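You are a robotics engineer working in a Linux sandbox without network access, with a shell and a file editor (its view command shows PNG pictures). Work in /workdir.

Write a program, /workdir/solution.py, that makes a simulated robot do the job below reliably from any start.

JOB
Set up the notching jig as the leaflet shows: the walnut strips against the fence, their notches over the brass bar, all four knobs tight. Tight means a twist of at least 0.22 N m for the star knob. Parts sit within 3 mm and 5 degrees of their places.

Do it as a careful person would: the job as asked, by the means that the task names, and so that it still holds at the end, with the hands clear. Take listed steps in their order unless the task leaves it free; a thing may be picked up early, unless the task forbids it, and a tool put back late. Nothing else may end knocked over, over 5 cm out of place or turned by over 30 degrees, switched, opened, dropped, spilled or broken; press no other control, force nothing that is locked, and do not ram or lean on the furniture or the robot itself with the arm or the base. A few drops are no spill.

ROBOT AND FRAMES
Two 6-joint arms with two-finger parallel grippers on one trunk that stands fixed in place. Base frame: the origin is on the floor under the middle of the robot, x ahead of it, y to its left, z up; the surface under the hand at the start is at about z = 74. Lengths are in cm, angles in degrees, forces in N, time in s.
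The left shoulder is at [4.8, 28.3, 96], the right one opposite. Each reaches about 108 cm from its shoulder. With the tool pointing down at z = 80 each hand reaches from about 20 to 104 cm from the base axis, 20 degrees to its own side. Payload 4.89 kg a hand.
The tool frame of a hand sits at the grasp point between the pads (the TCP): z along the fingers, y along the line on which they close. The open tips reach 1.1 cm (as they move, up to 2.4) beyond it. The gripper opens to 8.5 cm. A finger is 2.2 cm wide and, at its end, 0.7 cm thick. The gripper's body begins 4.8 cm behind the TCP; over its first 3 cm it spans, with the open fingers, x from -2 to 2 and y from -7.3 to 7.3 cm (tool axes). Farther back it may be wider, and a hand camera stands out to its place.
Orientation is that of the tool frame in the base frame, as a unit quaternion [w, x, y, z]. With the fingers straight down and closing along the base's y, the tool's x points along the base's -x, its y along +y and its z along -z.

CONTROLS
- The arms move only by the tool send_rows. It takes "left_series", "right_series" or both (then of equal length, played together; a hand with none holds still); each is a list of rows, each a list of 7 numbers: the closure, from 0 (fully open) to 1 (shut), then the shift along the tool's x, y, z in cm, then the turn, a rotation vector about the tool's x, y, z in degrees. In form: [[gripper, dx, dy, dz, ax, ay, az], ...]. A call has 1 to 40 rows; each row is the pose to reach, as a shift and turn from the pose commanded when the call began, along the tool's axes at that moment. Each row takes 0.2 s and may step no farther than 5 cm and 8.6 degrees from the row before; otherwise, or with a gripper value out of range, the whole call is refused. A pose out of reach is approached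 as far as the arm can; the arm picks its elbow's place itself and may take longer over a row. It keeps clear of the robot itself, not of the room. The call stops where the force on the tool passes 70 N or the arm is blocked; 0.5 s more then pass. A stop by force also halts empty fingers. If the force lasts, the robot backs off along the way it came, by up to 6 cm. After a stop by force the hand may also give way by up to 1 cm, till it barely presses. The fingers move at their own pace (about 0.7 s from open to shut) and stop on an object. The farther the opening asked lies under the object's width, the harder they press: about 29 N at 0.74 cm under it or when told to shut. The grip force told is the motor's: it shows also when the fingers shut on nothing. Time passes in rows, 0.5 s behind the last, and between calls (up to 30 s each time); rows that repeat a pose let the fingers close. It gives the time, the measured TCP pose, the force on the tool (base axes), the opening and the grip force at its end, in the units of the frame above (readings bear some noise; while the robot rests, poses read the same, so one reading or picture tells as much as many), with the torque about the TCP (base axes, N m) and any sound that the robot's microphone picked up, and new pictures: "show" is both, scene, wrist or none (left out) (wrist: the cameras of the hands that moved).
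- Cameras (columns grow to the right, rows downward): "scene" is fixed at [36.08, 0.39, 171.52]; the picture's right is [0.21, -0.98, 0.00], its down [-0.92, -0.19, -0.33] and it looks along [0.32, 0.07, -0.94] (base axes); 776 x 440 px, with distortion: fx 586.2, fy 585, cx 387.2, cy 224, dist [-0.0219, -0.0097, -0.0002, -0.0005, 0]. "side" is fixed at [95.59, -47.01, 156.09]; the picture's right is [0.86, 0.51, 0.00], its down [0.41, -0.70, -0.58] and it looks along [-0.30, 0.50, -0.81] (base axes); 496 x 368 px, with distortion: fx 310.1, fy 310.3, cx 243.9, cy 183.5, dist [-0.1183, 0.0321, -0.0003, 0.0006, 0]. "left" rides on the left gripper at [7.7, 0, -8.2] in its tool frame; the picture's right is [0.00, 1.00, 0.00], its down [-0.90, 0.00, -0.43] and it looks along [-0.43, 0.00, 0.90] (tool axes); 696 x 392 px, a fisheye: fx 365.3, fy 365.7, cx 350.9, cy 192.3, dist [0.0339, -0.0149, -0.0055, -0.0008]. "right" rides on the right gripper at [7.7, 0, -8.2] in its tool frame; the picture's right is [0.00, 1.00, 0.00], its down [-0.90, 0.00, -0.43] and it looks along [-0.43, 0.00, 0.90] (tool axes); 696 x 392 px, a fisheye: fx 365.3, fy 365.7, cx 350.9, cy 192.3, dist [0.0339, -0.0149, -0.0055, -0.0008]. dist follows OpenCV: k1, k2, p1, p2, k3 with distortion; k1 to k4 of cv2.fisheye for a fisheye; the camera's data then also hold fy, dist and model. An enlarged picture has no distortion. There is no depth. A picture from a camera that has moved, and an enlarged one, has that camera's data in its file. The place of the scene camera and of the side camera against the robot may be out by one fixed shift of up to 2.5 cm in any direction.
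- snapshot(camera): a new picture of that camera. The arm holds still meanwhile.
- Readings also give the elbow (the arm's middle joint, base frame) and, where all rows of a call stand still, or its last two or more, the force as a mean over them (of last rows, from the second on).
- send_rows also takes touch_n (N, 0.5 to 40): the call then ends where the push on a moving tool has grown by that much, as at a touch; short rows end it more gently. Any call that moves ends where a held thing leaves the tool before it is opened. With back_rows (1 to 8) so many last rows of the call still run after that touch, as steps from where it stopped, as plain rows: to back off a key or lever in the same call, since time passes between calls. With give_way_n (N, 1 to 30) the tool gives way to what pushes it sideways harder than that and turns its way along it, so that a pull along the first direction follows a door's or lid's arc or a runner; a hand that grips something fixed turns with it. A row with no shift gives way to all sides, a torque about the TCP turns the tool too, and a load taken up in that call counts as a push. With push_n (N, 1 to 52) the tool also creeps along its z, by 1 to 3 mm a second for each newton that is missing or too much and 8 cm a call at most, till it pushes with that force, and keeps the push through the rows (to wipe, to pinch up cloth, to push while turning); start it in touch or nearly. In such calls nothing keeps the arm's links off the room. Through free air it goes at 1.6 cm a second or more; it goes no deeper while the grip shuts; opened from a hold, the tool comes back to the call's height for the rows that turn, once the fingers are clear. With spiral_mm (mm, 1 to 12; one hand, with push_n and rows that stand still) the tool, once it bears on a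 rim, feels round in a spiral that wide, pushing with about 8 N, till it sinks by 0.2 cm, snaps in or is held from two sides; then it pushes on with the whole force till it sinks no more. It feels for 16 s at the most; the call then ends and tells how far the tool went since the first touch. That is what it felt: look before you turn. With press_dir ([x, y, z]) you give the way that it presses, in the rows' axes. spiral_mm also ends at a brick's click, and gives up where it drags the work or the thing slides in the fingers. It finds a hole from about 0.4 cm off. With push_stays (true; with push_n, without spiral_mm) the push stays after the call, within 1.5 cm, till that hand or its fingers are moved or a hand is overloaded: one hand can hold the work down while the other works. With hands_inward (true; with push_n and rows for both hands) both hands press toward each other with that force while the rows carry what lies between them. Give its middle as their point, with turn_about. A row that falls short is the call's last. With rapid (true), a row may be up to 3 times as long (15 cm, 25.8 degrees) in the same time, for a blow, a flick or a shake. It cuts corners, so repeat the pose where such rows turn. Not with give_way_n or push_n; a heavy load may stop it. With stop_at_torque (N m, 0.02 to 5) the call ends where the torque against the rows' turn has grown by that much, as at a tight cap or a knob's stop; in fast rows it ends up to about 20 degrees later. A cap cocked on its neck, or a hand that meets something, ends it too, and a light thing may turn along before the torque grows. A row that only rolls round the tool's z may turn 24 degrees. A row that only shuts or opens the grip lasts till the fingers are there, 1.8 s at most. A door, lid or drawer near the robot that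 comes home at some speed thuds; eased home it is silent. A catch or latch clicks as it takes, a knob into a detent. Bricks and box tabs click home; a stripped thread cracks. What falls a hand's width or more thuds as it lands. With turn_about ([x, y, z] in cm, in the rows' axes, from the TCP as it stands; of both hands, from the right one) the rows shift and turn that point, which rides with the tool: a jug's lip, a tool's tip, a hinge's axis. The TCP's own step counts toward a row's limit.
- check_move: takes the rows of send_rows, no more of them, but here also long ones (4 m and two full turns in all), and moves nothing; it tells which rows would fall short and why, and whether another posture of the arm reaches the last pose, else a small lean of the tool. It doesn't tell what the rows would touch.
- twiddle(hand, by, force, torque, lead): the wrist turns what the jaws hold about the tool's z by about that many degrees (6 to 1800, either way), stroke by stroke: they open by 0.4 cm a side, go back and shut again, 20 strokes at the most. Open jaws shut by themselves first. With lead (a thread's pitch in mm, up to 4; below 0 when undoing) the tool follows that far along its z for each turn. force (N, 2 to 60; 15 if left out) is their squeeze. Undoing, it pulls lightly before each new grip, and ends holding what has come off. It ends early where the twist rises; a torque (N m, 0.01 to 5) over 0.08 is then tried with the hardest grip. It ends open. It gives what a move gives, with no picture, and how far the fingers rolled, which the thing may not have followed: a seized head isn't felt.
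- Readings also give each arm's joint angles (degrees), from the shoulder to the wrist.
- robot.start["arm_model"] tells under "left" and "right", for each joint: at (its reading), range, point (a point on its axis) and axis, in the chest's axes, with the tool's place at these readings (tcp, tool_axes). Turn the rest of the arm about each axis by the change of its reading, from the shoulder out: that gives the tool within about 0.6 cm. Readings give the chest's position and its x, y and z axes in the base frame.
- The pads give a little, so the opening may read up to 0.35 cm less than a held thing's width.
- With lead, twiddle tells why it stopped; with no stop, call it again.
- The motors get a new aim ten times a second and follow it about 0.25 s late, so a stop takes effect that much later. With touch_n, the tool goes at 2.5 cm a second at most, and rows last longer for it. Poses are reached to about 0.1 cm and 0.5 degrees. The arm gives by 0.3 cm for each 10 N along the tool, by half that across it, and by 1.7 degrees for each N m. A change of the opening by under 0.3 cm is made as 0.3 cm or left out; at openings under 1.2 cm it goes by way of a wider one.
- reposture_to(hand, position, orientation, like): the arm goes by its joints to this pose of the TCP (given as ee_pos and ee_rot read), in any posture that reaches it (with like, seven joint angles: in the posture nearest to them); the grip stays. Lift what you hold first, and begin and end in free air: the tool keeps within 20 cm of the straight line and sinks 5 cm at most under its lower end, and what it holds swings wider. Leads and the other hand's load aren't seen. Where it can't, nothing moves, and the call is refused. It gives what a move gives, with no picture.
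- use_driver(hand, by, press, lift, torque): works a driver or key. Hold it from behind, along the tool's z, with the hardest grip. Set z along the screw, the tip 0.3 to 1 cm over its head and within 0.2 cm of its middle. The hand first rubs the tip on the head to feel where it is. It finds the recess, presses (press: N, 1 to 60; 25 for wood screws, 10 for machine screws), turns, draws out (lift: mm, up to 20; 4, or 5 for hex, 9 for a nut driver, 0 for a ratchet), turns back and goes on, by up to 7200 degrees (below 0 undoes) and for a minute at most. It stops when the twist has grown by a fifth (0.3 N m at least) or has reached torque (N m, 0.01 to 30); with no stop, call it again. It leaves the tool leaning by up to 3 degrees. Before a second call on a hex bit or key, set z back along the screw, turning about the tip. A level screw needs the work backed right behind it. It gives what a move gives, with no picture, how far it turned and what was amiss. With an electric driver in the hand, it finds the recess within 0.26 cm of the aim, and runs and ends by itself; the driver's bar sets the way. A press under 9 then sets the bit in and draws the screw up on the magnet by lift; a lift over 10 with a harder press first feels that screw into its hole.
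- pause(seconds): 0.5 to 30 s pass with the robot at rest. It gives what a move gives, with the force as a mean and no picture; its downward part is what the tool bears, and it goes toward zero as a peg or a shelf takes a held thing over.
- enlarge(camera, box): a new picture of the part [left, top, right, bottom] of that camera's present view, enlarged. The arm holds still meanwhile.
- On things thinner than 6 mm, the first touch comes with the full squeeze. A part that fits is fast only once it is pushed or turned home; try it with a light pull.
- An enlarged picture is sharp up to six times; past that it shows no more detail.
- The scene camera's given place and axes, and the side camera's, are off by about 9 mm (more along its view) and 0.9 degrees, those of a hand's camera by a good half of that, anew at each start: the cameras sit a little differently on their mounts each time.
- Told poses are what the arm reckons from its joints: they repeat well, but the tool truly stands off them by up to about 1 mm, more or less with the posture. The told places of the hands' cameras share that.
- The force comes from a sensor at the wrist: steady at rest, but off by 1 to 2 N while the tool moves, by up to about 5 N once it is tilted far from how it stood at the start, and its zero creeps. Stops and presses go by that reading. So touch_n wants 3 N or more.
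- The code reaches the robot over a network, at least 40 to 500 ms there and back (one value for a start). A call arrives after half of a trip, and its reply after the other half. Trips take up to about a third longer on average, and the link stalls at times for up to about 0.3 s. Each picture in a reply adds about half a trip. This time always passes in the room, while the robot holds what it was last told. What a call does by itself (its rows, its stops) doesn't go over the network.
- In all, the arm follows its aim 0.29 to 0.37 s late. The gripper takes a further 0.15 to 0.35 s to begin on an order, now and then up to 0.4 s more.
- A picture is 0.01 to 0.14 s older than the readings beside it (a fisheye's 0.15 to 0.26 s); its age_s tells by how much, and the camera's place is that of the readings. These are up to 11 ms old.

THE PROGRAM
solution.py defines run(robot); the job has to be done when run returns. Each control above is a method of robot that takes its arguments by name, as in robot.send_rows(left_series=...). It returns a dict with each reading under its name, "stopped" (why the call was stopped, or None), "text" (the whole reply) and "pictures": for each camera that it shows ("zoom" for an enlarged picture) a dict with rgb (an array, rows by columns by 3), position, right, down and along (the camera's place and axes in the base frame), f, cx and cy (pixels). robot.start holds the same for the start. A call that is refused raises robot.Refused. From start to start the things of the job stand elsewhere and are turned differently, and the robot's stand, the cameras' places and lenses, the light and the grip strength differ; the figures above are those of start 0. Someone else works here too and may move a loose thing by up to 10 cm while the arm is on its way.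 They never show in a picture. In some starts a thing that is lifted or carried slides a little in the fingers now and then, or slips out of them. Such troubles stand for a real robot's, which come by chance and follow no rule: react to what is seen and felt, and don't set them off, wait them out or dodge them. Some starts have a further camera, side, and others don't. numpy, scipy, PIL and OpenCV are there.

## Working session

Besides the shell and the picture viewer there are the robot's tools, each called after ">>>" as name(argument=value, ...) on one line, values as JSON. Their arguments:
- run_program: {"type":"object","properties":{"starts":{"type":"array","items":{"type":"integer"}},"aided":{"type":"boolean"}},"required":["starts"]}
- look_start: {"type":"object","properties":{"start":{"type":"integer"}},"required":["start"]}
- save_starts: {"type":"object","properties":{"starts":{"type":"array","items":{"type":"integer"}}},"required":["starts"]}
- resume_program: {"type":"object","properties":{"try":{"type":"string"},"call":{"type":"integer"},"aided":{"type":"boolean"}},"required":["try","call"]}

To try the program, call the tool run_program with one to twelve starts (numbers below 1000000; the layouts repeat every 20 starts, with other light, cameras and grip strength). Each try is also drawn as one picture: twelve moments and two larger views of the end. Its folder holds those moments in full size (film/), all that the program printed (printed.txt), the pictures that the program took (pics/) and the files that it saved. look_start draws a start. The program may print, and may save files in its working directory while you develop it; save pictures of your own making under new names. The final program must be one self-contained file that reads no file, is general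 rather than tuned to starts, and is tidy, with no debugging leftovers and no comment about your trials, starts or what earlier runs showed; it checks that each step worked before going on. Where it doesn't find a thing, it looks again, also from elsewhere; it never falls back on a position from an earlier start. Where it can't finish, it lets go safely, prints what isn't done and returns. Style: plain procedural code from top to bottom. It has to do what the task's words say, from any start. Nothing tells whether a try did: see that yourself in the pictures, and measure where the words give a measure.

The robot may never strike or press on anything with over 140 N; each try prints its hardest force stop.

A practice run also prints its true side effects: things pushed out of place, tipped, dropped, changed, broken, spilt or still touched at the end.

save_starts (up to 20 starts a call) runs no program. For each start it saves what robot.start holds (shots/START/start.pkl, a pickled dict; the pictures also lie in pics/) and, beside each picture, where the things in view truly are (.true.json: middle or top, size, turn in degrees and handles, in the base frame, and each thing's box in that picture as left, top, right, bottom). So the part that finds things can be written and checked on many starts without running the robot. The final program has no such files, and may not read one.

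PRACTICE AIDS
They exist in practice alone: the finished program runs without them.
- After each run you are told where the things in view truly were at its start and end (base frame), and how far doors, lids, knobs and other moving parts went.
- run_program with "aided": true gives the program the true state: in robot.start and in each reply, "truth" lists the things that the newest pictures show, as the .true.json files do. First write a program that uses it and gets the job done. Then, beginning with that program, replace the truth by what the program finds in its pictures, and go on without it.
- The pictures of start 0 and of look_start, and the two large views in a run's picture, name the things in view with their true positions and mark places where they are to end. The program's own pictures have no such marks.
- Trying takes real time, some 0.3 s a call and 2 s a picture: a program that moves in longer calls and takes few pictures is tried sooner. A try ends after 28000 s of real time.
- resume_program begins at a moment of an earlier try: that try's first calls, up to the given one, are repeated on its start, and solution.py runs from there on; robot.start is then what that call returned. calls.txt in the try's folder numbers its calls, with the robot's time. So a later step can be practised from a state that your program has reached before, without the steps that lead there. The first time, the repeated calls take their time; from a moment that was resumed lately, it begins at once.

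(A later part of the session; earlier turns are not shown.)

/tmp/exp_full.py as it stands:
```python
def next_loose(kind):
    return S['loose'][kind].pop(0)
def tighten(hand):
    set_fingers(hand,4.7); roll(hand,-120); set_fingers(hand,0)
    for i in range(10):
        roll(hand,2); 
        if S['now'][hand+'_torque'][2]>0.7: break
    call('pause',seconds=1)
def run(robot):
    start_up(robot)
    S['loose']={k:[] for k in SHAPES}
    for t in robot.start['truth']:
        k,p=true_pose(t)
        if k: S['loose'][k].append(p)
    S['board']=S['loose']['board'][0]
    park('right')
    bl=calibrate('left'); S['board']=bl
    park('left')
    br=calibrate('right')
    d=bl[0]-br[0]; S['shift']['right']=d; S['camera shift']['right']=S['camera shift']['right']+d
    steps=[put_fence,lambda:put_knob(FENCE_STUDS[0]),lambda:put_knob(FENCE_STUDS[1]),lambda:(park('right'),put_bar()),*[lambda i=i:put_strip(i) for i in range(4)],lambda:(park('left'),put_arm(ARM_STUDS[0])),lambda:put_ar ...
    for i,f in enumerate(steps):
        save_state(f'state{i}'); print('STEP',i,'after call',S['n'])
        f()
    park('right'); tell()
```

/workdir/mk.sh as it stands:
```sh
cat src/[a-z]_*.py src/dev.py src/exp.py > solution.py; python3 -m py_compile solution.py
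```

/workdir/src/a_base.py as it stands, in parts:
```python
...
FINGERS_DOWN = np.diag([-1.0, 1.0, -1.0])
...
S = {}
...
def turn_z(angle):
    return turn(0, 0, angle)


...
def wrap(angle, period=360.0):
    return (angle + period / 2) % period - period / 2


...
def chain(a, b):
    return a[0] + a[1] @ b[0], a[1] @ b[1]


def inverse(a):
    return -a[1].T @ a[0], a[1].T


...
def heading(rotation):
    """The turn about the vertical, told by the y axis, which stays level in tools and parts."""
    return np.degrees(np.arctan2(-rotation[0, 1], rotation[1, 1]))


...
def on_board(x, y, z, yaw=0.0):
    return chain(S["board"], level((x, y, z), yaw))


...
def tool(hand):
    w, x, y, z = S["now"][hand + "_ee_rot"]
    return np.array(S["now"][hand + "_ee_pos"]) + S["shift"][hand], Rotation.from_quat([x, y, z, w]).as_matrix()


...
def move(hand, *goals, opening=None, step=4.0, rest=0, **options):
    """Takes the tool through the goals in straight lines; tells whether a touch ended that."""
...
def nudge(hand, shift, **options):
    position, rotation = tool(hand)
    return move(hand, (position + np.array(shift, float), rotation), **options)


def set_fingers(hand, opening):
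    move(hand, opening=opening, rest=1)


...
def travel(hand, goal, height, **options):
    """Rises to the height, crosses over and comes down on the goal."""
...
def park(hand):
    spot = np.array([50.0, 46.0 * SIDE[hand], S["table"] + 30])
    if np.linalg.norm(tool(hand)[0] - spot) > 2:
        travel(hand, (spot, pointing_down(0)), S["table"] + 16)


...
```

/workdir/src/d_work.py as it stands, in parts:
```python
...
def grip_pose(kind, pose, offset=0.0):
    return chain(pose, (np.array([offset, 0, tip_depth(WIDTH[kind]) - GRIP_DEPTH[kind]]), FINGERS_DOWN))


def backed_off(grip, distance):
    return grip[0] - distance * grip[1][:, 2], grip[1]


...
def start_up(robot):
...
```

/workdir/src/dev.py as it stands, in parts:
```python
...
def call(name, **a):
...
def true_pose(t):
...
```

```bash
cd /workdir && ls runs | tail -8; ls runs/013_start0 | head -60; grep -v "snapshot" runs/013_start0/printed.txt | cut -c1-260 | sed -n 25,75p
```

```text
012_start5
012_start6
012_start7
012_start8
012_start9
013_start0
013_start1
013_start3
calls.txt
d003_calibrated_board.jpg
d020_calibrated_board.jpg
d049_look_fence.jpg
d055_hover_board.jpg
d058_held_fence.jpg
d065_board_board.jpg
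d069_held_fence.jpg
d080_look_fence.jpg
d086_hover_board.jpg
d089_held_fence.jpg
d096_board_board.jpg
d098_board_board.jpg
d100_board_board.jpg
film
film.png
pics
printed.txt
solution.py
state0.pkl
t070_right.jpg
t071_scene.jpg
t100_scene.jpg
t137_right.jpg
t138_scene.jpg
  #42 76.1 send r  p[ 57.87 -23.18  98.15] y0.0 l10.1 F[ 0.   0.7 -0.1] T[-0.11, 0.03, 0.02] g8.51/0.0 
  #44 80.6 send r  p[ 79.81 -25.1   98.2 ] y-0.0 l9.9 F[-0.2  0.3 -0.2] T[-0.05, 0.0, -0.01] g8.51/0.0 
seen fence [(0.77, [55.0, 3.0])]
seen bar [(0.53, [49.0, 26.0]), (0.36, [91.0, 14.0]), (0.35, [57.0, 17.0]), (0.34, [54.0, -11.0]), (0.32, [81.0, 33.0]), (0.3, [58.0, 33.0])]
seen strip [(0.7, [69.0, 27.0]), (0.69, [69.0, 23.0]), (0.63, [69.0, 30.0]), (0.58, [69.0, 34.0]), (0.25, [53.0, 38.0]), (0.24, [42.0, 21.0])]
seen arm [(0.59, [62.0, -24.0]), (0.55, [48.0, -10.0]), (0.53, [79.0, 31.0]), (0.47, [59.0, 31.0]), (0.47, [79.0, 26.0]), (0.43, [58.0, 26.0])]
seen knob [(0.42, [77.0, -17.0]), (0.41, [72.0, -23.0]), (0.4, [83.0, -23.0]), (0.36, [86.0, -31.0]), (0.29, [51.0, -31.0]), (0.29, [90.0, 15.0])]
STEP 0 the fence after call 45 clock 80.6
seen fence [(0.77, [55.0, 3.0])]
  #46 86.1 send r  p[55.28  3.02 99.68] y0.1 l9.9 F[-0.1 -0.4 -0.3] T[0.04, 0.01, -0.03] g8.51/0.0 
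  #48 90.4 send r  p[54.86  3.08 82.41] y86.1 l0.3 F[0.1 0.  0.2] T[-0.01, 0.04, 0.01] g5.64/0.0 
look #49 fence [54.95  3.05 77.24] y86.41 t[ 0.04 -0.06] q=0.77  [1. 1.] ERR[ 0.05 -0.15  0.04] -1
  #50 91.9 send r  p[54.97  3.02 80.05] y86.6 l0.1 F[-0.4 -0.5  0.9] T[0.05, -0.03, -0.01] g5.6/0.0 
  #51 94.2 send r {'touch_n': 4} p[54.91  3.1  76.98] y86.6 l0.3 F[-0.1  0.3  0.6] T[-0.06, -0.01, 0.02] g5.6/0.0 
  #52 96.2 send r  p[54.88  3.09 77.  ] y86.6 l0.1 F[-1.3 -0.2  2.9] T[-0.25, 0.0, -0.13] g4.2/28.7 
  #53 97.5 send r  p[54.92  3.07 79.03] y86.6 l0.2 F[ 0.4  0.1 -2.3] T[-0.04, 0.07, -0.01] g4.2/28.1 
  #54 101.2 send r  p[75.13  2.8  84.07] y89.8 l0.2 F[-0.4  0.1 -1.3] T[-0.03, -0.05, 0.01] g4.2/28.6 
hover #55 board [69.51  2.83 76.03] y-0.08 t[-0. -0.] q=0.98 d=[ 0.01 -0.01 -0.  ] y-0.12 t[-0. -0.]  ERR[ 0.01 -0.07  0.03] -0
  #57 104.5 send l  p[78.13 23.81 91.89] y-0.0 l0.0 F[-0.5  0.2 -0.3] T[-0.05, -0.08, 0.0] g8.51/0.0 
  #59 107.3 send l  p[ 50.05  45.98 104.09] y-0.0 l0.3 F[ 0.9 -0.9  0. ] T[0.12, 0.09, 0.0] g8.51/0.1 
held #59 fence [75.14  2.73 84.3 ] y89.66 t[-0.08  0.07] q=0.97 d=[-0.04 -0.01 -0.01] y0.01 t[-0.04  0.05]  ERR[ 0.04 -0.17 -0.  ] -0
  #60 108.4 send r  p[75.1   2.87 84.08] y90.4 l0.5 F[ 0.2 -0.4 -2.2] T[0.05, 0.02, -0.01] g4.2/28.3 
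  #61 111.3 send r {'touch_n': 10} p[75.06  2.92 81.79] y89.9 l0.1 F[0.5 0.  0.3] T[-0.02, -0.01, 0.01] g4.2/28.1 stopped in row 11 (right hand): TOUCH'
  #62 115.2 send r {'touch_n': 25.0} p[75.11  3.01 79.64] y90.0 l0.2 F[-1.2  1.1 17.1] T[-0.06, 0.02, 0.01] g4.16/27.5 
lowered #62  [ 0.11 -0.03  0.68] y-0.09 t[-0.24  0.07] q=0.00   
  #63 117.2 send r  p[75.08  2.9  83.06] y89.8 l0.3 F[-0.1  0.  -2. ] T[-0.02, -0.01, -0.01] g4.16/27.2 
  #64 121.1 send r  p[70.13  2.79 97.24] y0.5 l10.3 F[ 0.1  0.  -2.5] T[-0.03, 0.03, 0.0] g4.16/26.8 
board #65 board [69.48  2.82 76.04] y-0.25 t[-0. -0.] q=0.98 d=[-0.03 -0.01  0.  ] y-0.16 t[-0. -0.]  ERR[-0.02 -0.08  0.04] -0
  #66 125.4 send r  p[75.1   2.77 84.13] y89.7 l0.5 F[ 0.2  0.4 -1.5] T[-0.08, 0.03, 0.01] g4.16/27.1 
  #68 128.7 send l  p[78.17 23.77 92.03] y-0.0 l0.0 F[-0.1  0.2 -0.4] T[-0.03, -0.03, 0.0] g8.51/0.0 
  #70 131.5 send l  p[ 49.92  46.04 104.  ] y-0.0 l0.3 F[-0.3 -0.1  0. ] T[0.02, -0.08, -0.02] g8.51/0.2 
held #70 fence [75.11  2.43 84.62] y88.93 t[-0.26 -7.18] q=0.38 d=[-0.26  0.01  0.21] y-0.57 t[ 0.23 -7.49]  ERR[ 0.01 -0.27 -1.78] -1
Trouble: it is not to be seen how the fence lies in the hand.
   TRUE notching boa [69.5, 2.9, 77.3] -90.0 
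   TRUE pine fence [75.0, 2.8, 84.8] -90.0 
   TRUE brass index  [48.7, 25.8, 74.8] 139.0 
   TRUE walnut strip [69.5, 34.2, 75.7] 0.0 
   TRUE walnut strip [69.5, 30.6, 75.7] 0.0 
   TRUE walnut strip [69.5, 27.0, 75.7] 0.0 
   TRUE walnut strip [69.5, 23.4, 75.7] 0.0 
   TRUE hold-down ar [61.8, -24.4, 75.6] -147.0 
   TRUE hold-down ar [47.9, -10.2, 74.8] 14.0 14
   TRUE star knob [83.5, -22.6, 75.2] -47.0 
   TRUE star knob [71.6, -22.5, 75.2] -89.0 
   TRUE star knob [77.0, -16.4, 75.2] 82.0 
   TRUE star knob [85.7, -30.7, 75.2] 58.0 
  #73 135.8 send r  p[54.86  3.06 79.08] y86.5 l0.3 F[ 0.3 -0.2 -1.1] T[0.01, 0.05, 0.01] g4.16/27.2 
  #74 138.0 send r {'touch_n': 4} p[54.88  3.05 76.76] y86.5 l0.3 F[ 0.3 -0.3 -0.9] T[0.04, 0.06, 0.0] g4.16/26.9 
  #75 139.7 send r  p[54.89  3.06 76.78] y86.5 l0.3 F[ 0.1 -0.1  0.6] T[0.0, 0.02, 0.0] g5.4/0.0 
  #76 141.4 send r  p[54.89  3.06 86.07] y86.5 l0.3 F[0.4 0.  0. ] T[-0.02, 0.07, 0.0] g5.4/0.0 
seen fence [(1.0, [55.0, 3.0])]
```

```bash
cd /workdir && python3 - <<'E'
s=open('src/dev.py').read()
s=s.replace("LOG=[]\n","""_print=print
_LOGF=[]
def print(*a,**k):
    if not _LOGF: _LOGF.append(open('log.txt','w'))
    _print(*a,file=_LOGF[0],flush=True)
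def say(*a):
    print(*a); _print(*a)
""")
open('src/dev.py','w').write(s)
E
cp src/exp.py src/exp_full.py.txt
cat > src/exp.py <<'E'
def run(robot):
    start_up(robot)
    try:
        T=dict((true_pose(t)[0],true_pose(t)[1]) for t in robot.start['truth'] if true_pose(t)[0])
        S['board']=T['board']; fence=T['fence']
        hand='right'; park('left')
        if abs(wrap(heading(fence[1])-90))>90: fence=fence[0],fence[1]@turn_z(180)
        grip=grip_pose('fence',fence)
        travel(hand,backed_off(grip,5),88,opening=5.6); move(hand,grip,step=1.5); set_fingers(hand,0)
        nudge(hand,(0,0,9))
        def now():
            call('snapshot',camera='scene')
            T=dict((true_pose(t)[0],true_pose(t)[1]) for t in S['truth'] if true_pose(t)[0])
            return T
        held=chain(inverse(tool(hand)),fence); held=(held[0]*(1,0,1),inverse((np.zeros(3),FINGERS_DOWN))[1])
        seed=int(abs(robot.start['left_ee_pos'][0]*1000+robot.start['right_ee_pos'][1]*100))
        rng=np.random.default_rng(seed)
        for k in range(4):
            off=rng.uniform(-1,1,3)*(0.09,0.09,0.3)
            def at(h): return chain(on_board(5.6+off[0],off[1],3.2+h,90+off[2]),inverse(held))
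            def above(): return chain(inverse(S['board']),chain(tool(hand),held))[0][2]-3.2
            move(hand,at(5.3),rest=2,step=2)
            move(hand,at(4.9),at(-0.3),step=0.3,touch_n=5)
            a=above(); b=None; txt=''
            if a>0.3:
                r=call('send_rows',right_series=[[1,0,0,0,0,0,0]]*3,push_n=8,spiral_mm=2)
                b=above(); txt=r['text'].split('\n')
            T=now()
            say(k,'off',off,'stop %.2f'%a,'then',b and round(b,2),'true fence',T['fence'][0][2].round(2),'board',T['board'][0]-S['board'][0], round(heading(T['board'][1])-heading(S['board'][1]),1))
            if nudge(hand,(0,0,5.5-above()),step=0.5,touch_n=4): say('jam on lifting',above()); break
            S['board']=now()['board']
    except KeyboardInterrupt: say('ABORT')
    except Failed as e: say('FAILED',e)
    except Exception: say(traceback.format_exc())
E
sh mk.sh; python3 - <<'E'
import json
print(open('/workdir/start0/pics/000_scene.json').read()[:300])
E
ls shots | head -30
```

```text
{"position": [36.08, 0.39, 171.52], "right": [0.2056, -0.9786, 0.0], "down": [-0.9242, -0.1941, -0.329], "along": [0.3219, 0.0676, -0.9443], "f": 586.2, "cx": 387.2, "cy": 224.0, "fy": 585.0, "dist": [-0.0219, -0.0097, -0.0002, -0.0005, 0], "model": "radial", "age_s": 0.045}
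0
1
2
3
4
5
6
7
8
9
```

>>> run_program(starts=[0,1,3], aided=true)

```text
start 0: the program ran to its end; ended at 49 s after 25 calls; force stops 0; side effects: notch fence is still touched; picture: runs/014_start0/film.png
truly, at the start (base frame, cm): notching board middle [69.5, 2.9, 77.3], turned -90.0 degrees; pine fence middle [54.9, 3.2, 75.6], turned -93.0 degrees; brass index bar middle [48.7, 25.8, 74.8], turned 139.0 degrees; walnut strip middle [69.5, 34.2, 75.7], turned 0.0 degrees; walnut strip middle [69.5, 30.6, 75.7], turned 0.0 degrees; walnut strip middle [69.5, 27.0, 75.7], turned 0.0 degrees; walnut strip middle [69.5, 23.4, 75.7], turned 0.0 degrees; hold-down arm middle [61.8, -24.4, 75.6], turned -147.0 degrees; hold-down arm middle [47.9, -10.2, 74.8], turned 14.0 degrees; star knob middle [83.5, -22.6, 75.2], turned -47.0 degrees; star knob middle [71.6, -22.5, 75.2], turned -89.0 degrees; star knob middle [77.0, -16.4, 75.2], turned 82.0 degrees; star knob middle [85.7, -30.7, 75.2], turned 58.0 degrees
truly, at the end (base frame, cm): notching board middle [69.5, 2.9, 77.3], turned -90.0 degrees; pine fence middle [75.2, 2.7, 92.2], turned -90.0 degrees; brass index bar middle [48.7, 25.8, 74.8], turned 139.0 degrees; walnut strip middle [69.5, 34.2, 75.7], turned 0.0 degrees; walnut strip middle [69.5, 30.6, 75.7], turned 0.0 degrees; walnut strip middle [69.5, 27.0, 75.7], turned 0.0 degrees; walnut strip middle [69.5, 23.4, 75.7], turned 0.0 degrees; hold-down arm middle [61.8, -24.4, 75.6], turned -147.0 degrees; hold-down arm middle [47.9, -10.2, 74.8], turned 14.0 degrees; star knob middle [83.5, -22.6, 75.2], turned -47.0 degrees; star knob middle [71.6, -22.5, 75.2], turned -89.0 degrees; star knob middle [77.0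, -16.4, 75.2], turned 82.0 degrees; star knob middle [85.7, -30.7, 75.2], turned 58.0 degrees; leaflet middle [96.0, 3.6, 87.3], turned -88.0 degrees
0 off [ 0.05 -0.05  0.17] stop -0.34 then None true fence 87.9 board [0. 0. 0.] 0.0
1 off [-0.06 -0.01 -0.27] stop -0.31 then None true fence 87.9 board [0. 0. 0.] 0.0
2 off [-0.09  0.08 -0.19] stop -0.31 then None true fence 87.9 board [0. 0. 0.] 0.0
3 off [ 0.07 -0.08  0.28] stop -0.31 then None true fence 87.9 board [0. 0. 0.] 0.0

start 1: the program ran to its end; ended at 52 s after 25 calls; force stops 0; side effects: notch fence is still touched; picture: runs/014_start1/film.png
truly, at the start (base frame, cm): notching board middle [65.5, 7.8, 77.3], turned -90.0 degrees; pine fence middle [50.5, 8.8, 75.6], turned -93.0 degrees; brass index bar middle [43.5, 23.1, 74.8], turned 155.0 degrees; walnut strip middle [64.5, 39.2, 75.7], turned 0.0 degrees; walnut strip middle [64.5, 35.6, 75.7], turned 0.0 degrees; walnut strip middle [64.5, 32.0, 75.7], turned 0.0 degrees; walnut strip middle [64.5, 28.4, 75.7], turned 0.0 degrees; hold-down arm middle [48.7, -11.5, 74.8], turned -76.0 degrees; hold-down arm middle [50.6, -20.9, 74.8], turned -95.0 degrees; star knob middle [64.0, -14.6, 75.2], turned -99.0 degrees; star knob middle [71.6, -25.5, 75.2], turned -60.0 degrees; star knob middle [76.0, -13.7, 75.2], turned -15.0 degrees; star knob middle [89.7, -17.1, 75.2], turned 173.0 degrees; leaflet middle [88.2, 19.0, 87.3], turned -88.0 degrees
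truly, at the end (base frame, cm): notching board middle [65.5, 7.8, 77.3], turned -90.0 degrees; pine fence middle [71.1, 7.7, 92.1], turned -90.0 degrees; brass index bar middle [43.5, 23.1, 74.8], turned 155.0 degrees; walnut strip middle [64.5, 39.2, 75.7], turned 0.0 degrees; walnut strip middle [64.5, 35.6, 75.7], turned 0.0 degrees; walnut strip middle [64.5, 32.0, 75.7], turned 0.0 degrees; walnut strip middle [64.5, 28.4, 75.7], turned 0.0 degrees; hold-down arm middle [48.7, -11.5, 74.8], turned -76.0 degrees; hold-down arm middle [50.6, -20.9, 74.8], turned -95.0 degrees; star knob middle [64.0, -14.6, 75.2], turned -99.0 degrees; star knob middle [71.6, -25.5, 75.2], turned -60.0 degrees; star knob middle [76.0, -13.7, 75.2], turned -15.0 degrees; star knob middle [89.7, -17.1, 75.2], turned 173.0 degrees; leaflet middle [88.2, 19.0, 87.3], turned -88.0 degrees
0 off [-0.   -0.07 -0.14] stop -0.27 then None true fence 87.9 board [0. 0. 0.] 0.0
1 off [ 0.07 -0.09  0.02] stop -0.27 then None true fence 87.9 board [0. 0. 0.] 0.0
2 off [-0.02  0.05  0.13] stop -0.26 then None true fence 87.9 board [0. 0. 0.] 0.0
3 off [-0.02  0.01 -0.08] stop -0.27 then None true fence 87.9 board [0. 0. 0.] 0.0

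start 3: the program ran to its end; ended at 52 s after 25 calls; force stops 0; side effects: notch fence is still touched; picture: runs/014_start3/film.png
truly, at the start (base frame, cm): notching board middle [75.5, -12.2, 77.3], turned -90.0 degrees; pine fence middle [58.3, -11.9, 75.6], turned -73.0 degrees; brass index bar middle [57.5, 13.3, 75.5], turned 0.0 degrees; walnut strip middle [78.7, 21.8, 75.0], turned 0.0 degrees; walnut strip middle [74.5, 15.6, 75.7], turned 0.0 degrees; walnut strip middle [74.5, 12.0, 75.7], turned 0.0 degrees; walnut strip middle [74.5, 8.4, 75.7], turned 0.0 degrees; hold-down arm middle [62.7, -34.8, 74.8], turned -123.0 degrees; hold-down arm middle [53.5, -39.5, 74.8], turned 1.0 degrees; star knob middle [74.9, -34.9, 75.2], turned -78.0 degrees; star knob middle [75.2, -44.7, 75.2], turned -93.0 degrees; star knob middle [81.7, -33.4, 75.2], turned -101.0 degrees; star knob middle [86.7, -42.6, 75.2], turned 10.0 degrees
truly, at the end (base frame, cm): notching board middle [75.5, -12.2, 77.3], turned -90.0 degrees; pine fence middle [81.1, -12.1, 92.1], turned -90.0 degrees; brass index bar middle [57.5, 13.3, 75.5], turned 0.0 degrees; walnut strip middle [78.7, 21.8, 75.0], turned 0.0 degrees; walnut strip middle [74.5, 15.6, 75.7], turned 0.0 degrees; walnut strip middle [74.5, 12.0, 75.7], turned 0.0 degrees; walnut strip middle [74.5, 8.4, 75.7], turned 0.0 degrees; hold-down arm middle [62.7, -34.8, 74.8], turned -123.0 degrees; hold-down arm middle [53.5, -39.5, 74.8], turned 1.0 degrees; star knob middle [74.9, -34.9, 75.2], turned -78.0 degrees; star knob middle [75.2, -44.7, 75.2], turned -93.0 degrees; star knob middle [81.7, -33.4, 75.2], turned -101.0 degrees; star knob middle [86.7, -42.6, 75.2],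 turned 10.0 degrees; leaflet middle [96.8, -17.1, 87.3], turned -95.0 degrees
0 off [ 0.02  0.05 -0.27] stop -0.32 then None true fence 87.9 board [0. 0. 0.] 0.0
1 off [ 0.02  0.06 -0.1 ] stop -0.30 then None true fence 87.9 board [0. 0. 0.] 0.0
2 off [0.06 0.06 0.13] stop -0.31 then None true fence 87.9 board [0. 0. 0.] 0.0
3 off [-0.01  0.06  0.  ] stop -0.30 then None true fence 87.9 board [0. 0. 0.] 0.0
```

```bash
cd /workdir && python3 - <<'E'
s=open('src/exp.py').read()
s=s.replace("        nudge(hand,(0,0,9))\n","        held=chain(inverse(tool(hand)),fence); nudge(hand,(0,0,9))\n")
s=s.replace("held=chain(inverse(tool(hand)),fence); held=(held","held=(held")
open('src/exp.py','w').write(s)
E
sh mk.sh
```

```text
(no output)
```

>>> run_program(starts=[0,1,3], aided=true)

```text
start 0: the program ran to its end; ended at 67 s after 29 calls; force stops 0; side effects: notch fence is still touched; picture: runs/015_start0/film.png
truly, at the start (base frame, cm): notching board middle [69.5, 2.9, 77.3], turned -90.0 degrees; pine fence middle [54.9, 3.2, 75.6], turned -93.0 degrees; brass index bar middle [48.7, 25.8, 74.8], turned 139.0 degrees; walnut strip middle [69.5, 34.2, 75.7], turned 0.0 degrees; walnut strip middle [69.5, 30.6, 75.7], turned 0.0 degrees; walnut strip middle [69.5, 27.0, 75.7], turned 0.0 degrees; walnut strip middle [69.5, 23.4, 75.7], turned 0.0 degrees; hold-down arm middle [61.8, -24.4, 75.6], turned -147.0 degrees; hold-down arm middle [47.9, -10.2, 74.8], turned 14.0 degrees; star knob middle [83.5, -22.6, 75.2], turned -47.0 degrees; star knob middle [71.6, -22.5, 75.2], turned -89.0 degrees; star knob middle [77.0, -16.4, 75.2], turned 82.0 degrees; star knob middle [85.7, -30.7, 75.2], turned 58.0 degrees
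truly, at the end (base frame, cm): notching board middle [69.5, 2.8, 77.3], turned -90.0 degrees; pine fence middle [75.1, 2.9, 83.2], turned -90.0 degrees; brass index bar middle [48.7, 25.8, 74.8], turned 139.0 degrees; walnut strip middle [69.5, 34.2, 75.7], turned 0.0 degrees; walnut strip middle [69.5, 30.6, 75.7], turned 0.0 degrees; walnut strip middle [69.5, 27.0, 75.7], turned 0.0 degrees; walnut strip middle [69.5, 23.4, 75.7], turned 0.0 degrees; hold-down arm middle [61.8, -24.4, 75.6], turned -147.0 degrees; hold-down arm middle [47.9, -10.2, 74.8], turned 14.0 degrees; star knob middle [83.5, -22.6, 75.2], turned -47.0 degrees; star knob middle [71.6, -22.5, 75.2], turned -89.0 degrees; star knob middle [77.0, -16.4, 75.2], turned 82.0 degrees; star knob middle [85.7, -30.7, 75.2], turned 58.0 degrees; leaflet middle [96.0, 3.6, 87.3], turned -88.0 degrees
0 off [ 0.05 -0.05  0.17] stop 2.82 then -0.01 true fence 79.2 board [0. 0. 0.] 0.0
1 off [-0.06 -0.01 -0.27] stop 2.33 then -0.01 true fence 79.2 board [0. 0. 0.] 0.0
2 off [-0.09  0.08 -0.19] stop 3.36 then -0.06 true fence 79.2 board [ 0.  -0.1  0. ] 0.0
3 off [ 0.07 -0.08  0.28] stop 4.16 then -0.12 true fence 79.2 board [0. 0. 0.] 0.0

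start 1: the program ran to its end; ended at 37 s after 10 calls; force stops 0; side effects: notch fence is still touched; picture: runs/015_start1/film.png
truly, at the start (base frame, cm): notching board middle [65.5, 7.8, 77.3], turned -90.0 degrees; pine fence middle [50.5, 8.8, 75.6], turned -93.0 degrees; brass index bar middle [43.5, 23.1, 74.8], turned 155.0 degrees; walnut strip middle [64.5, 39.2, 75.7], turned 0.0 degrees; walnut strip middle [64.5, 35.6, 75.7], turned 0.0 degrees; walnut strip middle [64.5, 32.0, 75.7], turned 0.0 degrees; walnut strip middle [64.5, 28.4, 75.7], turned 0.0 degrees; hold-down arm middle [48.7, -11.5, 74.8], turned -76.0 degrees; hold-down arm middle [50.6, -20.9, 74.8], turned -95.0 degrees; star knob middle [64.0, -14.6, 75.2], turned -99.0 degrees; star knob middle [71.6, -25.5, 75.2], turned -60.0 degrees; star knob middle [76.0, -13.7, 75.2], turned -15.0 degrees; star knob middle [89.7, -17.1, 75.2], turned 173.0 degrees; leaflet middle [88.2, 19.0, 87.3], turned -88.0 degrees
truly, at the end (base frame, cm): notching board middle [65.6, 7.6, 77.3], turned -91.0 degrees; pine fence middle [71.2, 7.6, 77.6], turned -91.0 degrees; brass index bar middle [43.5, 23.1, 74.8], turned 155.0 degrees; walnut strip middle [64.5, 39.2, 75.7], turned 0.0 degrees; walnut strip middle [64.5, 35.6, 75.7], turned 0.0 degrees; walnut strip middle [64.5, 32.0, 75.7], turned 0.0 degrees; walnut strip middle [64.5, 28.4, 75.7], turned 0.0 degrees; hold-down arm middle [48.7, -11.5, 74.8], turned -76.0 degrees; hold-down arm middle [50.6, -20.9, 74.8], turned -95.0 degrees; star knob middle [64.0, -14.6, 75.2], turned -99.0 degrees; star knob middle [71.6, -25.5, 75.2], turned -60.0 degrees; star knob middle [76.0, -13.7, 75.2], turned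 -15.0 degrees; star knob middle [89.7, -17.1, 75.2], turned 173.0 degrees; leaflet middle [88.2, 19.0, 87.3], turned -88.0 degrees
0 off [-0.   -0.07 -0.14] stop 2.51 then -0.15 true fence 79.2 board [ 0.1 -0.2  0. ] -1.0
jam on lifting -0.16005107098842775

start 3: the program ran to its end; ended at 52 s after 22 calls; force stops 0; side effects: notch fence is still touched; picture: runs/015_start3/film.png
truly, at the start (base frame, cm): notching board middle [75.5, -12.2, 77.3], turned -90.0 degrees; pine fence middle [58.3, -11.9, 75.6], turned -73.0 degrees; brass index bar middle [57.5, 13.3, 75.5], turned 0.0 degrees; walnut strip middle [78.7, 21.8, 75.0], turned 0.0 degrees; walnut strip middle [74.5, 15.6, 75.7], turned 0.0 degrees; walnut strip middle [74.5, 12.0, 75.7], turned 0.0 degrees; walnut strip middle [74.5, 8.4, 75.7], turned 0.0 degrees; hold-down arm middle [62.7, -34.8, 74.8], turned -123.0 degrees; hold-down arm middle [53.5, -39.5, 74.8], turned 1.0 degrees; star knob middle [74.9, -34.9, 75.2], turned -78.0 degrees; star knob middle [75.2, -44.7, 75.2], turned -93.0 degrees; star knob middle [81.7, -33.4, 75.2], turned -101.0 degrees; star knob middle [86.7, -42.6, 75.2], turned 10.0 degrees
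truly, at the end (base frame, cm): notching board middle [75.5, -12.2, 77.3], turned -90.0 degrees; pine fence middle [81.1, -12.2, 80.0], turned -90.0 degrees; brass index bar middle [57.5, 13.3, 75.5], turned 0.0 degrees; walnut strip middle [78.7, 21.8, 75.0], turned 0.0 degrees; walnut strip middle [74.5, 15.6, 75.7], turned 0.0 degrees; walnut strip middle [74.5, 12.0, 75.7], turned 0.0 degrees; walnut strip middle [74.5, 8.4, 75.7], turned 0.0 degrees; hold-down arm middle [62.7, -34.8, 74.8], turned -123.0 degrees; hold-down arm middle [53.5, -39.5, 74.8], turned 1.0 degrees; star knob middle [74.9, -34.9, 75.2], turned -78.0 degrees; star knob middle [75.2, -44.7, 75.2], turned -93.0 degrees; star knob middle [81.7, -33.4, 75.2], turned -101.0 degrees; star knob middle [86.7, -42.6, 75.2], turned 10.0 degrees; leaflet middle [96.8, -17.1, 87.3], turned -95.0 degrees
0 off [ 0.02  0.05 -0.27] stop 2.79 then -0.03 true fence 79.2 board [0. 0. 0.] 0.0
1 off [ 0.02  0.06 -0.1 ] stop 2.76 then -0.04 true fence 79.2 board [0. 0. 0.] 0.0
2 off [0.06 0.06 0.13] stop 2.73 then 2.23 true fence 81.5 board [0. 0. 0.] 0.0
jam on lifting 2.330147573504351
```

```bash
cd /workdir && for s in 0 1 3; do echo == $s; grep -A0 -E "spiral|touch_n" runs/015_start$s/log.txt | cut -c1-520; done
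```

```text
== 0
  #7 16.4 send r {'touch_n': 5} p[75.15  2.84 81.73] y90.2 l0.3 F[0.5 0.  0.4] T[-0.01, 0.03, 0.01] g4.2/29.5 stopped in row 12 (right hand): TOUCH'
  #8 22.2 send r {'push_n': 8, 'spiral_mm': 2} p[75.07  2.91 78.9 ] y90.2 l1.5 F[-0.8 -0.7  0.8] T[0.13, 0.01, 0.0] g4.2/28.7 the right tool went since the first touch: [-0.06, 0.06, -2.82] | stopped in row 3 (right hand): it sank and bears again, or is held from two sides; the commanded pose is now the measured one
--
  #10 25.4 send r {'touch_n': 4} p[75.1   2.91 84.43] y90.2 l1.5 F[ 0.1 -0.2 -2.5] T[0.03, 0.01, -0.01] g4.2/28.6 
--
  #13 30.2 send r {'touch_n': 5} p[75.07  2.93 81.24] y89.8 l0.4 F[ 0.9  0.1 -1.7] T[0.07, 0.01, 0.0] g4.2/28.7 stopped in row 14 (right hand): TOUCH'
  #14 35.8 send r {'push_n': 8, 'spiral_mm': 2} p[75.15  2.95 78.9 ] y90.2 l1.3 F[ 0.  -0.7 -0.2] T[0.23, -0.03, -0.05] g4.2/28.9 the right tool went since the first touch: [0.1, 0.02, -2.31] | stopped in row 3 (right hand): it sank and bears again, or is held from two sides; the commanded pose is now the measured one
--
  #16 39.0 send r {'touch_n': 4} p[75.18  2.92 84.39] y90.2 l1.2 F[ 0.4 -0.2 -2.7] T[0.01, 0.07, -0.01] g4.2/28.7 
--
  #19 43.0 send r {'touch_n': 5} p[75.01  2.99 82.27] y90.0 l0.1 F[ 0.8 -0.1 -2.5] T[0.04, -0.01, 0.1] g4.2/29.2 stopped in row 10 (right hand): TOUCH'
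  #20 49.8 send r {'push_n': 8, 'spiral_mm': 2} p[75.09  2.86 78.85] y90.0 l0.1 F[-0.8 -0.2  0.6] T[-0.05, -0.04, -0.03] g4.2/29.0 the right tool went since the first touch: [0.05, -0.14, -2.82] | stopped in row 3 (right hand): it sank and bears again, or is held from two sides; the commanded pose is now the measured one
--
  #22 53.0 send r {'touch_n': 4} p[75.09  2.86 84.37] y90.0 l0.1 F[ 0.5 -0.4 -2.4] T[0.05, 0.07, -0.02] g4.2/29.2 
--
  #25 56.4 send r {'touch_n': 5} p[75.13  2.84 83.07] y90.5 l0.3 F[ 0.3  0.2 -2.1] T[-0.01, 0.03, -0.01] g4.2/29.1 stopped in row 7 (right hand): TOUCH'
  #26 63.5 send r {'push_n': 8, 'spiral_mm': 2} p[75.07  2.83 78.79] y89.8 l1.7 F[ 0.6 -0.3 -1.1] T[0.01, 0.09, 0.01] g4.2/28.9 the right tool went since the first touch: [-0.09, -0.02, -3.96] | stopped in row 3 (right hand): it sank and bears again, or is held from two sides; the commanded pose is now the measured one
--
  #28 66.7 send r {'touch_n': 4} p[75.08  2.82 84.4 ] y89.8 l1.7 F[-0.4  0.4 -2.2] T[-0.06, -0.04, -0.02] g4.2/28.8 
== 1
  #7 17.2 send r {'touch_n': 5} p[71.15  7.78 81.46] y90.0 l0.3 F[-0.5  0.  -1.9] T[0.0, -0.07, -0.01] g4.19/37.6 stopped in row 13 (right hand): TOUCH'
  #8 36.0 send r {'push_n': 8, 'spiral_mm': 2} p[71.2   7.59 78.8 ] y88.5 l0.2 F[-1.   0.3  4.9] T[-0.25, 0.15, 0.15] g4.19/38.3 the right tool went since the first touch: [0.07, -0.16, -0.14]
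--
  #10 37.0 send r {'touch_n': 4} p[71.21  7.58 78.79] y88.8 l0.2 F[-0.9  0.5  1.1] T[-0.09, -0.17, -0.11] g4.19/37.6 stopped in row 1 (right hand): TOUCH'
== 3
  #7 18.1 send r {'touch_n': 5} p[ 81.15 -12.19  81.71] y89.8 l0.4 F[ 0.1 -0.1 -1.1] T[0.03, 0.01, 0.02] g4.2/28.6 stopped in row 12 (right hand): TOUCH'
  #8 24.4 send r {'push_n': 8, 'spiral_mm': 2} p[ 81.14 -12.29  78.89] y89.7 l0.0 F[ 0.3 -0.7 -0.2] T[0.07, 0.01, 0.03] g4.2/28.9 the right tool went since the first touch: [-0.02, -0.12, -2.82] | stopped in row 3 (right hand): it sank and bears again, or is held from two sides; the commanded pose is now the measured one
--
  #10 27.7 send r {'touch_n': 4} p[ 81.15 -12.32  84.39] y89.7 l0.0 F[ 0.2  0.1 -2.5] T[-0.02, 0.03, 0.0] g4.2/29.1 
--
  #13 32.3 send r {'touch_n': 5} p[ 81.13 -12.18  81.68] y90.2 l0.0 F[-0.6  0.1  0.9] T[-0.01, -0.03, 0.04] g4.2/28.2 stopped in row 12 (right hand): TOUCH'
  #14 38.8 send r {'push_n': 8, 'spiral_mm': 2} p[ 81.17 -12.29  78.88] y90.2 l0.2 F[-1.   0.   1.5] T[-0.17, -0.07, 0.01] g4.2/28.9 the right tool went since the first touch: [0.01, -0.12, -2.82] | stopped in row 3 (right hand): it sank and bears again, or is held from two sides; the commanded pose is now the measured one
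--
  #16 42.1 send r {'touch_n': 4} p[ 81.12 -12.3   84.41] y90.2 l0.2 F[-0.6 -0.2 -2.2] T[0.01, -0.09, -0.02] g4.2/28.4 
--
  #19 46.6 send r {'touch_n': 5} p[ 81.13 -12.17  81.65] y90.2 l0.0 F[-0.4 -0.5  0.1] T[0.05, -0.05, 0.05] g4.2/28.4 stopped in row 12 (right hand): TOUCH'
  #20 50.4 send r {'push_n': 8, 'spiral_mm': 2} p[ 81.05 -12.27  81.15] y90.0 l0.8 F[ 0.9 -0.1  1.2] T[0.05, -0.02, 0.02] g4.2/28.8 the right tool went since the first touch: [-0.06, -0.1, -0.51] | stopped in row 3 (right hand): it sank and bears again, or is held from two sides; the commanded pose is now the measured one
--
  #22 51.7 send r {'touch_n': 4} p[ 81.1  -12.28  81.25] y90.0 l0.7 F[-0.1 -0.2 -1.1] T[0.0, -0.03, 0.0] g4.2/29.0 stopped in row 3 (right hand): TOUCH'
```

```bash
cd /workdir && cat > src/exp.py <<'E'
def run(robot):
    start_up(robot)
    try:
        def now():
            call('snapshot',camera='scene')
            return dict((true_pose(t)[0],true_pose(t)[1]) for t in S['truth'] if true_pose(t)[0])
        hand='right'; park('left')
        seed=int(abs(robot.start['left_ee_pos'][0]*1000+robot.start['right_ee_pos'][1]*100))
        rng=np.random.default_rng(seed)
        T=now(); out=[]
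        for k in range(16):
            S['board']=T['board']; fence=T['fence']
            if k: fence=on_board(5.6,0,3.2,90)
            if abs(wrap(heading(fence[1])-90))>90: fence=fence[0],fence[1]@turn_z(180)
            grip=grip_pose('fence',fence)
            if k==0: travel(hand,backed_off(grip,5),88,opening=5.6)
            move(hand,grip,step=1.5,rest=1); set_fingers(hand,0)
            held=chain(inverse(tool(hand)),fence); held=(held[0]*(1,0,1),FINGERS_DOWN.T)
            if nudge(hand,(0,0,9 if k==0 else 5.3),step=0.5,touch_n=8): out.append('jam on lifting'); break
            off=rng.uniform(-1,1,3)*(0.1,0.1,0.4)
            def at(h): return chain(on_board(5.6+off[0],off[1],3.2+h,90+off[2]),inverse(held))
            def above(): return chain(inverse(S['board']),chain(tool(hand),held))[0][2]-3.2
            move(hand,at(5.3),rest=2,step=2)
            move(hand,at(4.9),at(-0.3),step=0.3,touch_n=5)
            hs=[above()]; t0=S['clock']
            for j in range(4):
                if hs[-1]<0.2: break
                if k%2==0:
                    call('send_rows',right_series=[[1,0,0,0,0,0,0]]*3,push_n=8,spiral_mm=2)
                else:
                    rows=[]
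                    for i in range(1,31):
                        a=np.sin(np.pi*i/30)**0.5
                        rows.append([1,0.15*a*np.sin(2*np.pi*i/10),0.15*a*np.cos(2*np.pi*i/10),0,0,0,0.6*a*np.sin(2*np.pi*i/4.3)])
                    call('send_rows',right_series=rows,push_n=5)
                hs.append(above())
            dt=S['clock']-t0
            set_fingers(hand,5.6)
            T=now()
            out.append(f"{'SW'[k%2]} {np.round(hs,1)} {dt:.0f}s z{T['fence'][0][2]-79.2:.1f} b{np.linalg.norm(T['board'][0]-S['board'][0]):.1f}")
            if T['fence'][0][2]>79.4: break
        say('; '.join(out))
    except KeyboardInterrupt: say('ABORT')
    except Failed as e: say('FAILED',e,out)
    except Exception: say(traceback.format_exc())
E
sh mk.sh
```

```text
(no output)
```

>>> run_program(starts=[0,1,3], aided=true)

```text
start 0: the program ran to its end; ended at 407 s after 144 calls; force stops 0; side effects: none; picture: runs/016_start0/film.png
truly, at the start (base frame, cm): notching board middle [69.5, 2.9, 77.3], turned -90.0 degrees; pine fence middle [54.9, 3.2, 75.6], turned -93.0 degrees; brass index bar middle [48.7, 25.8, 74.8], turned 139.0 degrees; walnut strip middle [69.5, 34.2, 75.7], turned 0.0 degrees; walnut strip middle [69.5, 30.6, 75.7], turned 0.0 degrees; walnut strip middle [69.5, 27.0, 75.7], turned 0.0 degrees; walnut strip middle [69.5, 23.4, 75.7], turned 0.0 degrees; hold-down arm middle [61.8, -24.4, 75.6], turned -147.0 degrees; hold-down arm middle [47.9, -10.2, 74.8], turned 14.0 degrees; star knob middle [83.5, -22.6, 75.2], turned -47.0 degrees; star knob middle [71.6, -22.5, 75.2], turned -89.0 degrees; star knob middle [77.0, -16.4, 75.2], turned 82.0 degrees; star knob middle [85.7, -30.7, 75.2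], turned 58.0 degrees
truly, at the end (base frame, cm): notching board middle [68.8, 2.4, 77.3], turned -91.0 degrees; pine fence middle [74.4, 2.4, 77.6], turned -91.0 degrees; brass index bar middle [48.7, 25.8, 74.8], turned 139.0 degrees; walnut strip middle [69.5, 34.2, 75.7], turned 0.0 degrees; walnut strip middle [69.5, 30.6, 75.7], turned 0.0 degrees; walnut strip middle [69.5, 27.0, 75.7], turned 0.0 degrees; walnut strip middle [69.5, 23.4, 75.7], turned 0.0 degrees; hold-down arm middle [61.8, -24.4, 75.6], turned -147.0 degrees; hold-down arm middle [47.9, -10.2, 74.8], turned 14.0 degrees; star knob middle [83.5, -22.6, 75.2], turned -47.0 degrees; star knob middle [71.6, -22.5, 75.2], turned -89.0 degrees; star knob middle [77.0, -16.4, 75.2], turned 82.0 degrees; star knob middle [85.7, -30.7, 75.2], turned 58.0 degrees; leaflet middle [96.0, 3.6, 87.3], turned -88.0 degrees
S [ 2.7  2.3 -0. ] 9s z-0.0 b0.1; W [3.8 2.3 2.3 2.3 0.9] 27s z-0.0 b0.1; S [ 4.6  2.8 -0.1] 11s z-0.0 b0.0; W [ 2.8  0.7 -0. ] 13s z-0.0 b0.1; S [ 2.3 -0. ] 7s z-0.0 b0.1; W [ 4.6  2.8  0.4 -0. ] 20s z-0.0 b0.1; S [ 4.  -0.1] 7s z-0.0 b0.1; W [-0.] 0s z-0.0 b0.0; S [ 0.5 -0.2] 14s z-0.0 b0.1; W [ 2.8  1.2 -0. ] 13s z-0.0 b0.0; S [ 2.8 -0.1] 6s z-0.0 b0.1; W [ 2.8  0.7 -0. ] 13s z-0.0 b0.0; S [ 2.5  2.3 -0.5] 24s z-0.0 b0.5; W [ 3.7  2.4  0.5 -0. ] 20s z-0.0 b0.1; S [ 2.8 -0. ] 6s z-0.0 b0.0; W [ 2.3  0.8 -0. ] 13s z-0.0 b0.0

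start 1: the program ran to its end; ended at 175 s after 57 calls; force stops 0; side effects: none; picture: runs/016_start1/film.png
truly, at the start (base frame, cm): notching board middle [65.5, 7.8, 77.3], turned -90.0 degrees; pine fence middle [50.5, 8.8, 75.6], turned -93.0 degrees; brass index bar middle [43.5, 23.1, 74.8], turned 155.0 degrees; walnut strip middle [64.5, 39.2, 75.7], turned 0.0 degrees; walnut strip middle [64.5, 35.6, 75.7], turned 0.0 degrees; walnut strip middle [64.5, 32.0, 75.7], turned 0.0 degrees; walnut strip middle [64.5, 28.4, 75.7], turned 0.0 degrees; hold-down arm middle [48.7, -11.5, 74.8], turned -76.0 degrees; hold-down arm middle [50.6, -20.9, 74.8], turned -95.0 degrees; star knob middle [64.0, -14.6, 75.2], turned -99.0 degrees; star knob middle [71.6, -25.5, 75.2], turned -60.0 degrees; star knob middle [76.0, -13.7, 75.2], turned -15.0 degrees; star knob middle [89.7, -17.1, 75.2], turned 173.0 degrees; leaflet middle [88.2, 19.0, 87.3], turned -88.0 degrees
truly, at the end (base frame, cm): notching board middle [65.4, 7.7, 77.3], turned -91.0 degrees; pine fence middle [71.0, 7.6, 79.9], turned -91.0 degrees; brass index bar middle [43.5, 23.1, 74.8], turned 155.0 degrees; walnut strip middle [64.5, 39.2, 75.7], turned 0.0 degrees; walnut strip middle [64.5, 35.6, 75.7], turned 0.0 degrees; walnut strip middle [64.5, 32.0, 75.7], turned 0.0 degrees; walnut strip middle [64.5, 28.4, 75.7], turned 0.0 degrees; hold-down arm middle [48.7, -11.5, 74.8], turned -76.0 degrees; hold-down arm middle [50.6, -20.9, 74.8], turned -95.0 degrees; star knob middle [64.0, -14.6, 75.2], turned -99.0 degrees; star knob middle [71.6, -25.5, 75.2], turned -60.0 degrees; star knob middle [76.0, -13.7, 75.2], turned -15.0 degrees; star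 knob middle [89.7, -17.1, 75.2], turned 173.0 degrees; leaflet middle [88.2, 19.0, 87.3], turned -88.0 degrees
S [ 3.  -0.1] 11s z-0.0 b0.1; W [ 2.8  0.3 -0. ] 14s z-0.0 b0.0; S [ 2.8 -0. ] 7s z-0.0 b0.0; W [2.8 2.8 1.1 0. ] 20s z-0.0 b0.1; S [ 2.8 -0. ] 6s z-0.0 b0.0; W [2.3 2.3 2.3 2.3 2.3] 27s z2.3 b0.0

start 3: the program ran to its end; ended at 180 s after 68 calls; force stops 0; side effects: none; picture: runs/016_start3/film.png
truly, at the start (base frame, cm): notching board middle [75.5, -12.2, 77.3], turned -90.0 degrees; pine fence middle [58.3, -11.9, 75.6], turned -73.0 degrees; brass index bar middle [57.5, 13.3, 75.5], turned 0.0 degrees; walnut strip middle [78.7, 21.8, 75.0], turned 0.0 degrees; walnut strip middle [74.5, 15.6, 75.7], turned 0.0 degrees; walnut strip middle [74.5, 12.0, 75.7], turned 0.0 degrees; walnut strip middle [74.5, 8.4, 75.7], turned 0.0 degrees; hold-down arm middle [62.7, -34.8, 74.8], turned -123.0 degrees; hold-down arm middle [53.5, -39.5, 74.8], turned 1.0 degrees; star knob middle [74.9, -34.9, 75.2], turned -78.0 degrees; star knob middle [75.2, -44.7, 75.2], turned -93.0 degrees; star knob middle [81.7, -33.4, 75.2], turned -101.0 degrees; star knob middle [86.7, -42.6, 75.2], turned 10.0 degrees
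truly, at the end (base frame, cm): notching board middle [75.5, -12.1, 77.3], turned -90.0 degrees; pine fence middle [81.1, -12.1, 77.6], turned -90.0 degrees; brass index bar middle [57.5, 13.3, 75.5], turned 0.0 degrees; walnut strip middle [78.7, 21.8, 75.0], turned 0.0 degrees; walnut strip middle [74.5, 15.6, 75.7], turned 0.0 degrees; walnut strip middle [74.5, 12.0, 75.7], turned 0.0 degrees; walnut strip middle [74.5, 8.4, 75.7], turned 0.0 degrees; hold-down arm middle [62.7, -34.8, 74.8], turned -123.0 degrees; hold-down arm middle [53.5, -39.5, 74.8], turned 1.0 degrees; star knob middle [74.9, -34.9, 75.2], turned -78.0 degrees; star knob middle [75.2, -44.7, 75.2], turned -93.0 degrees; star knob middle [81.7, -33.4, 75.2], turned -101.0 degrees; star knob middle [86.7, -42.6, 75.2], turned 10.0 degrees; leaflet middle [96.8, -17.1, 87.3], turned -95.0 degrees
FAILED the right hand was stopped: stopped in row 9 (right hand): the held thing left the tool; the commanded pose is now the measured one ['S [ 4.5  2.8 -0. ] 12s z-0.0 b0.0', 'W [ 4.6  0.9 -0. ] 13s z-0.0 b0.1', 'S [ 4.5  2.8 -0. ] 9s z-0.0 b0.0', 'W [ 2.8  1.9 -0. ] 13s z-0.0 b0.0', 'S [ 4.6  2.8 -0. ] 10s z-0.0 b0.0', 'W [4.6 1.6 0. ] 14s z-0.0 b0.1', 'S [ 2.3 -0. ] 7s z-0.0 b0.1']
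```

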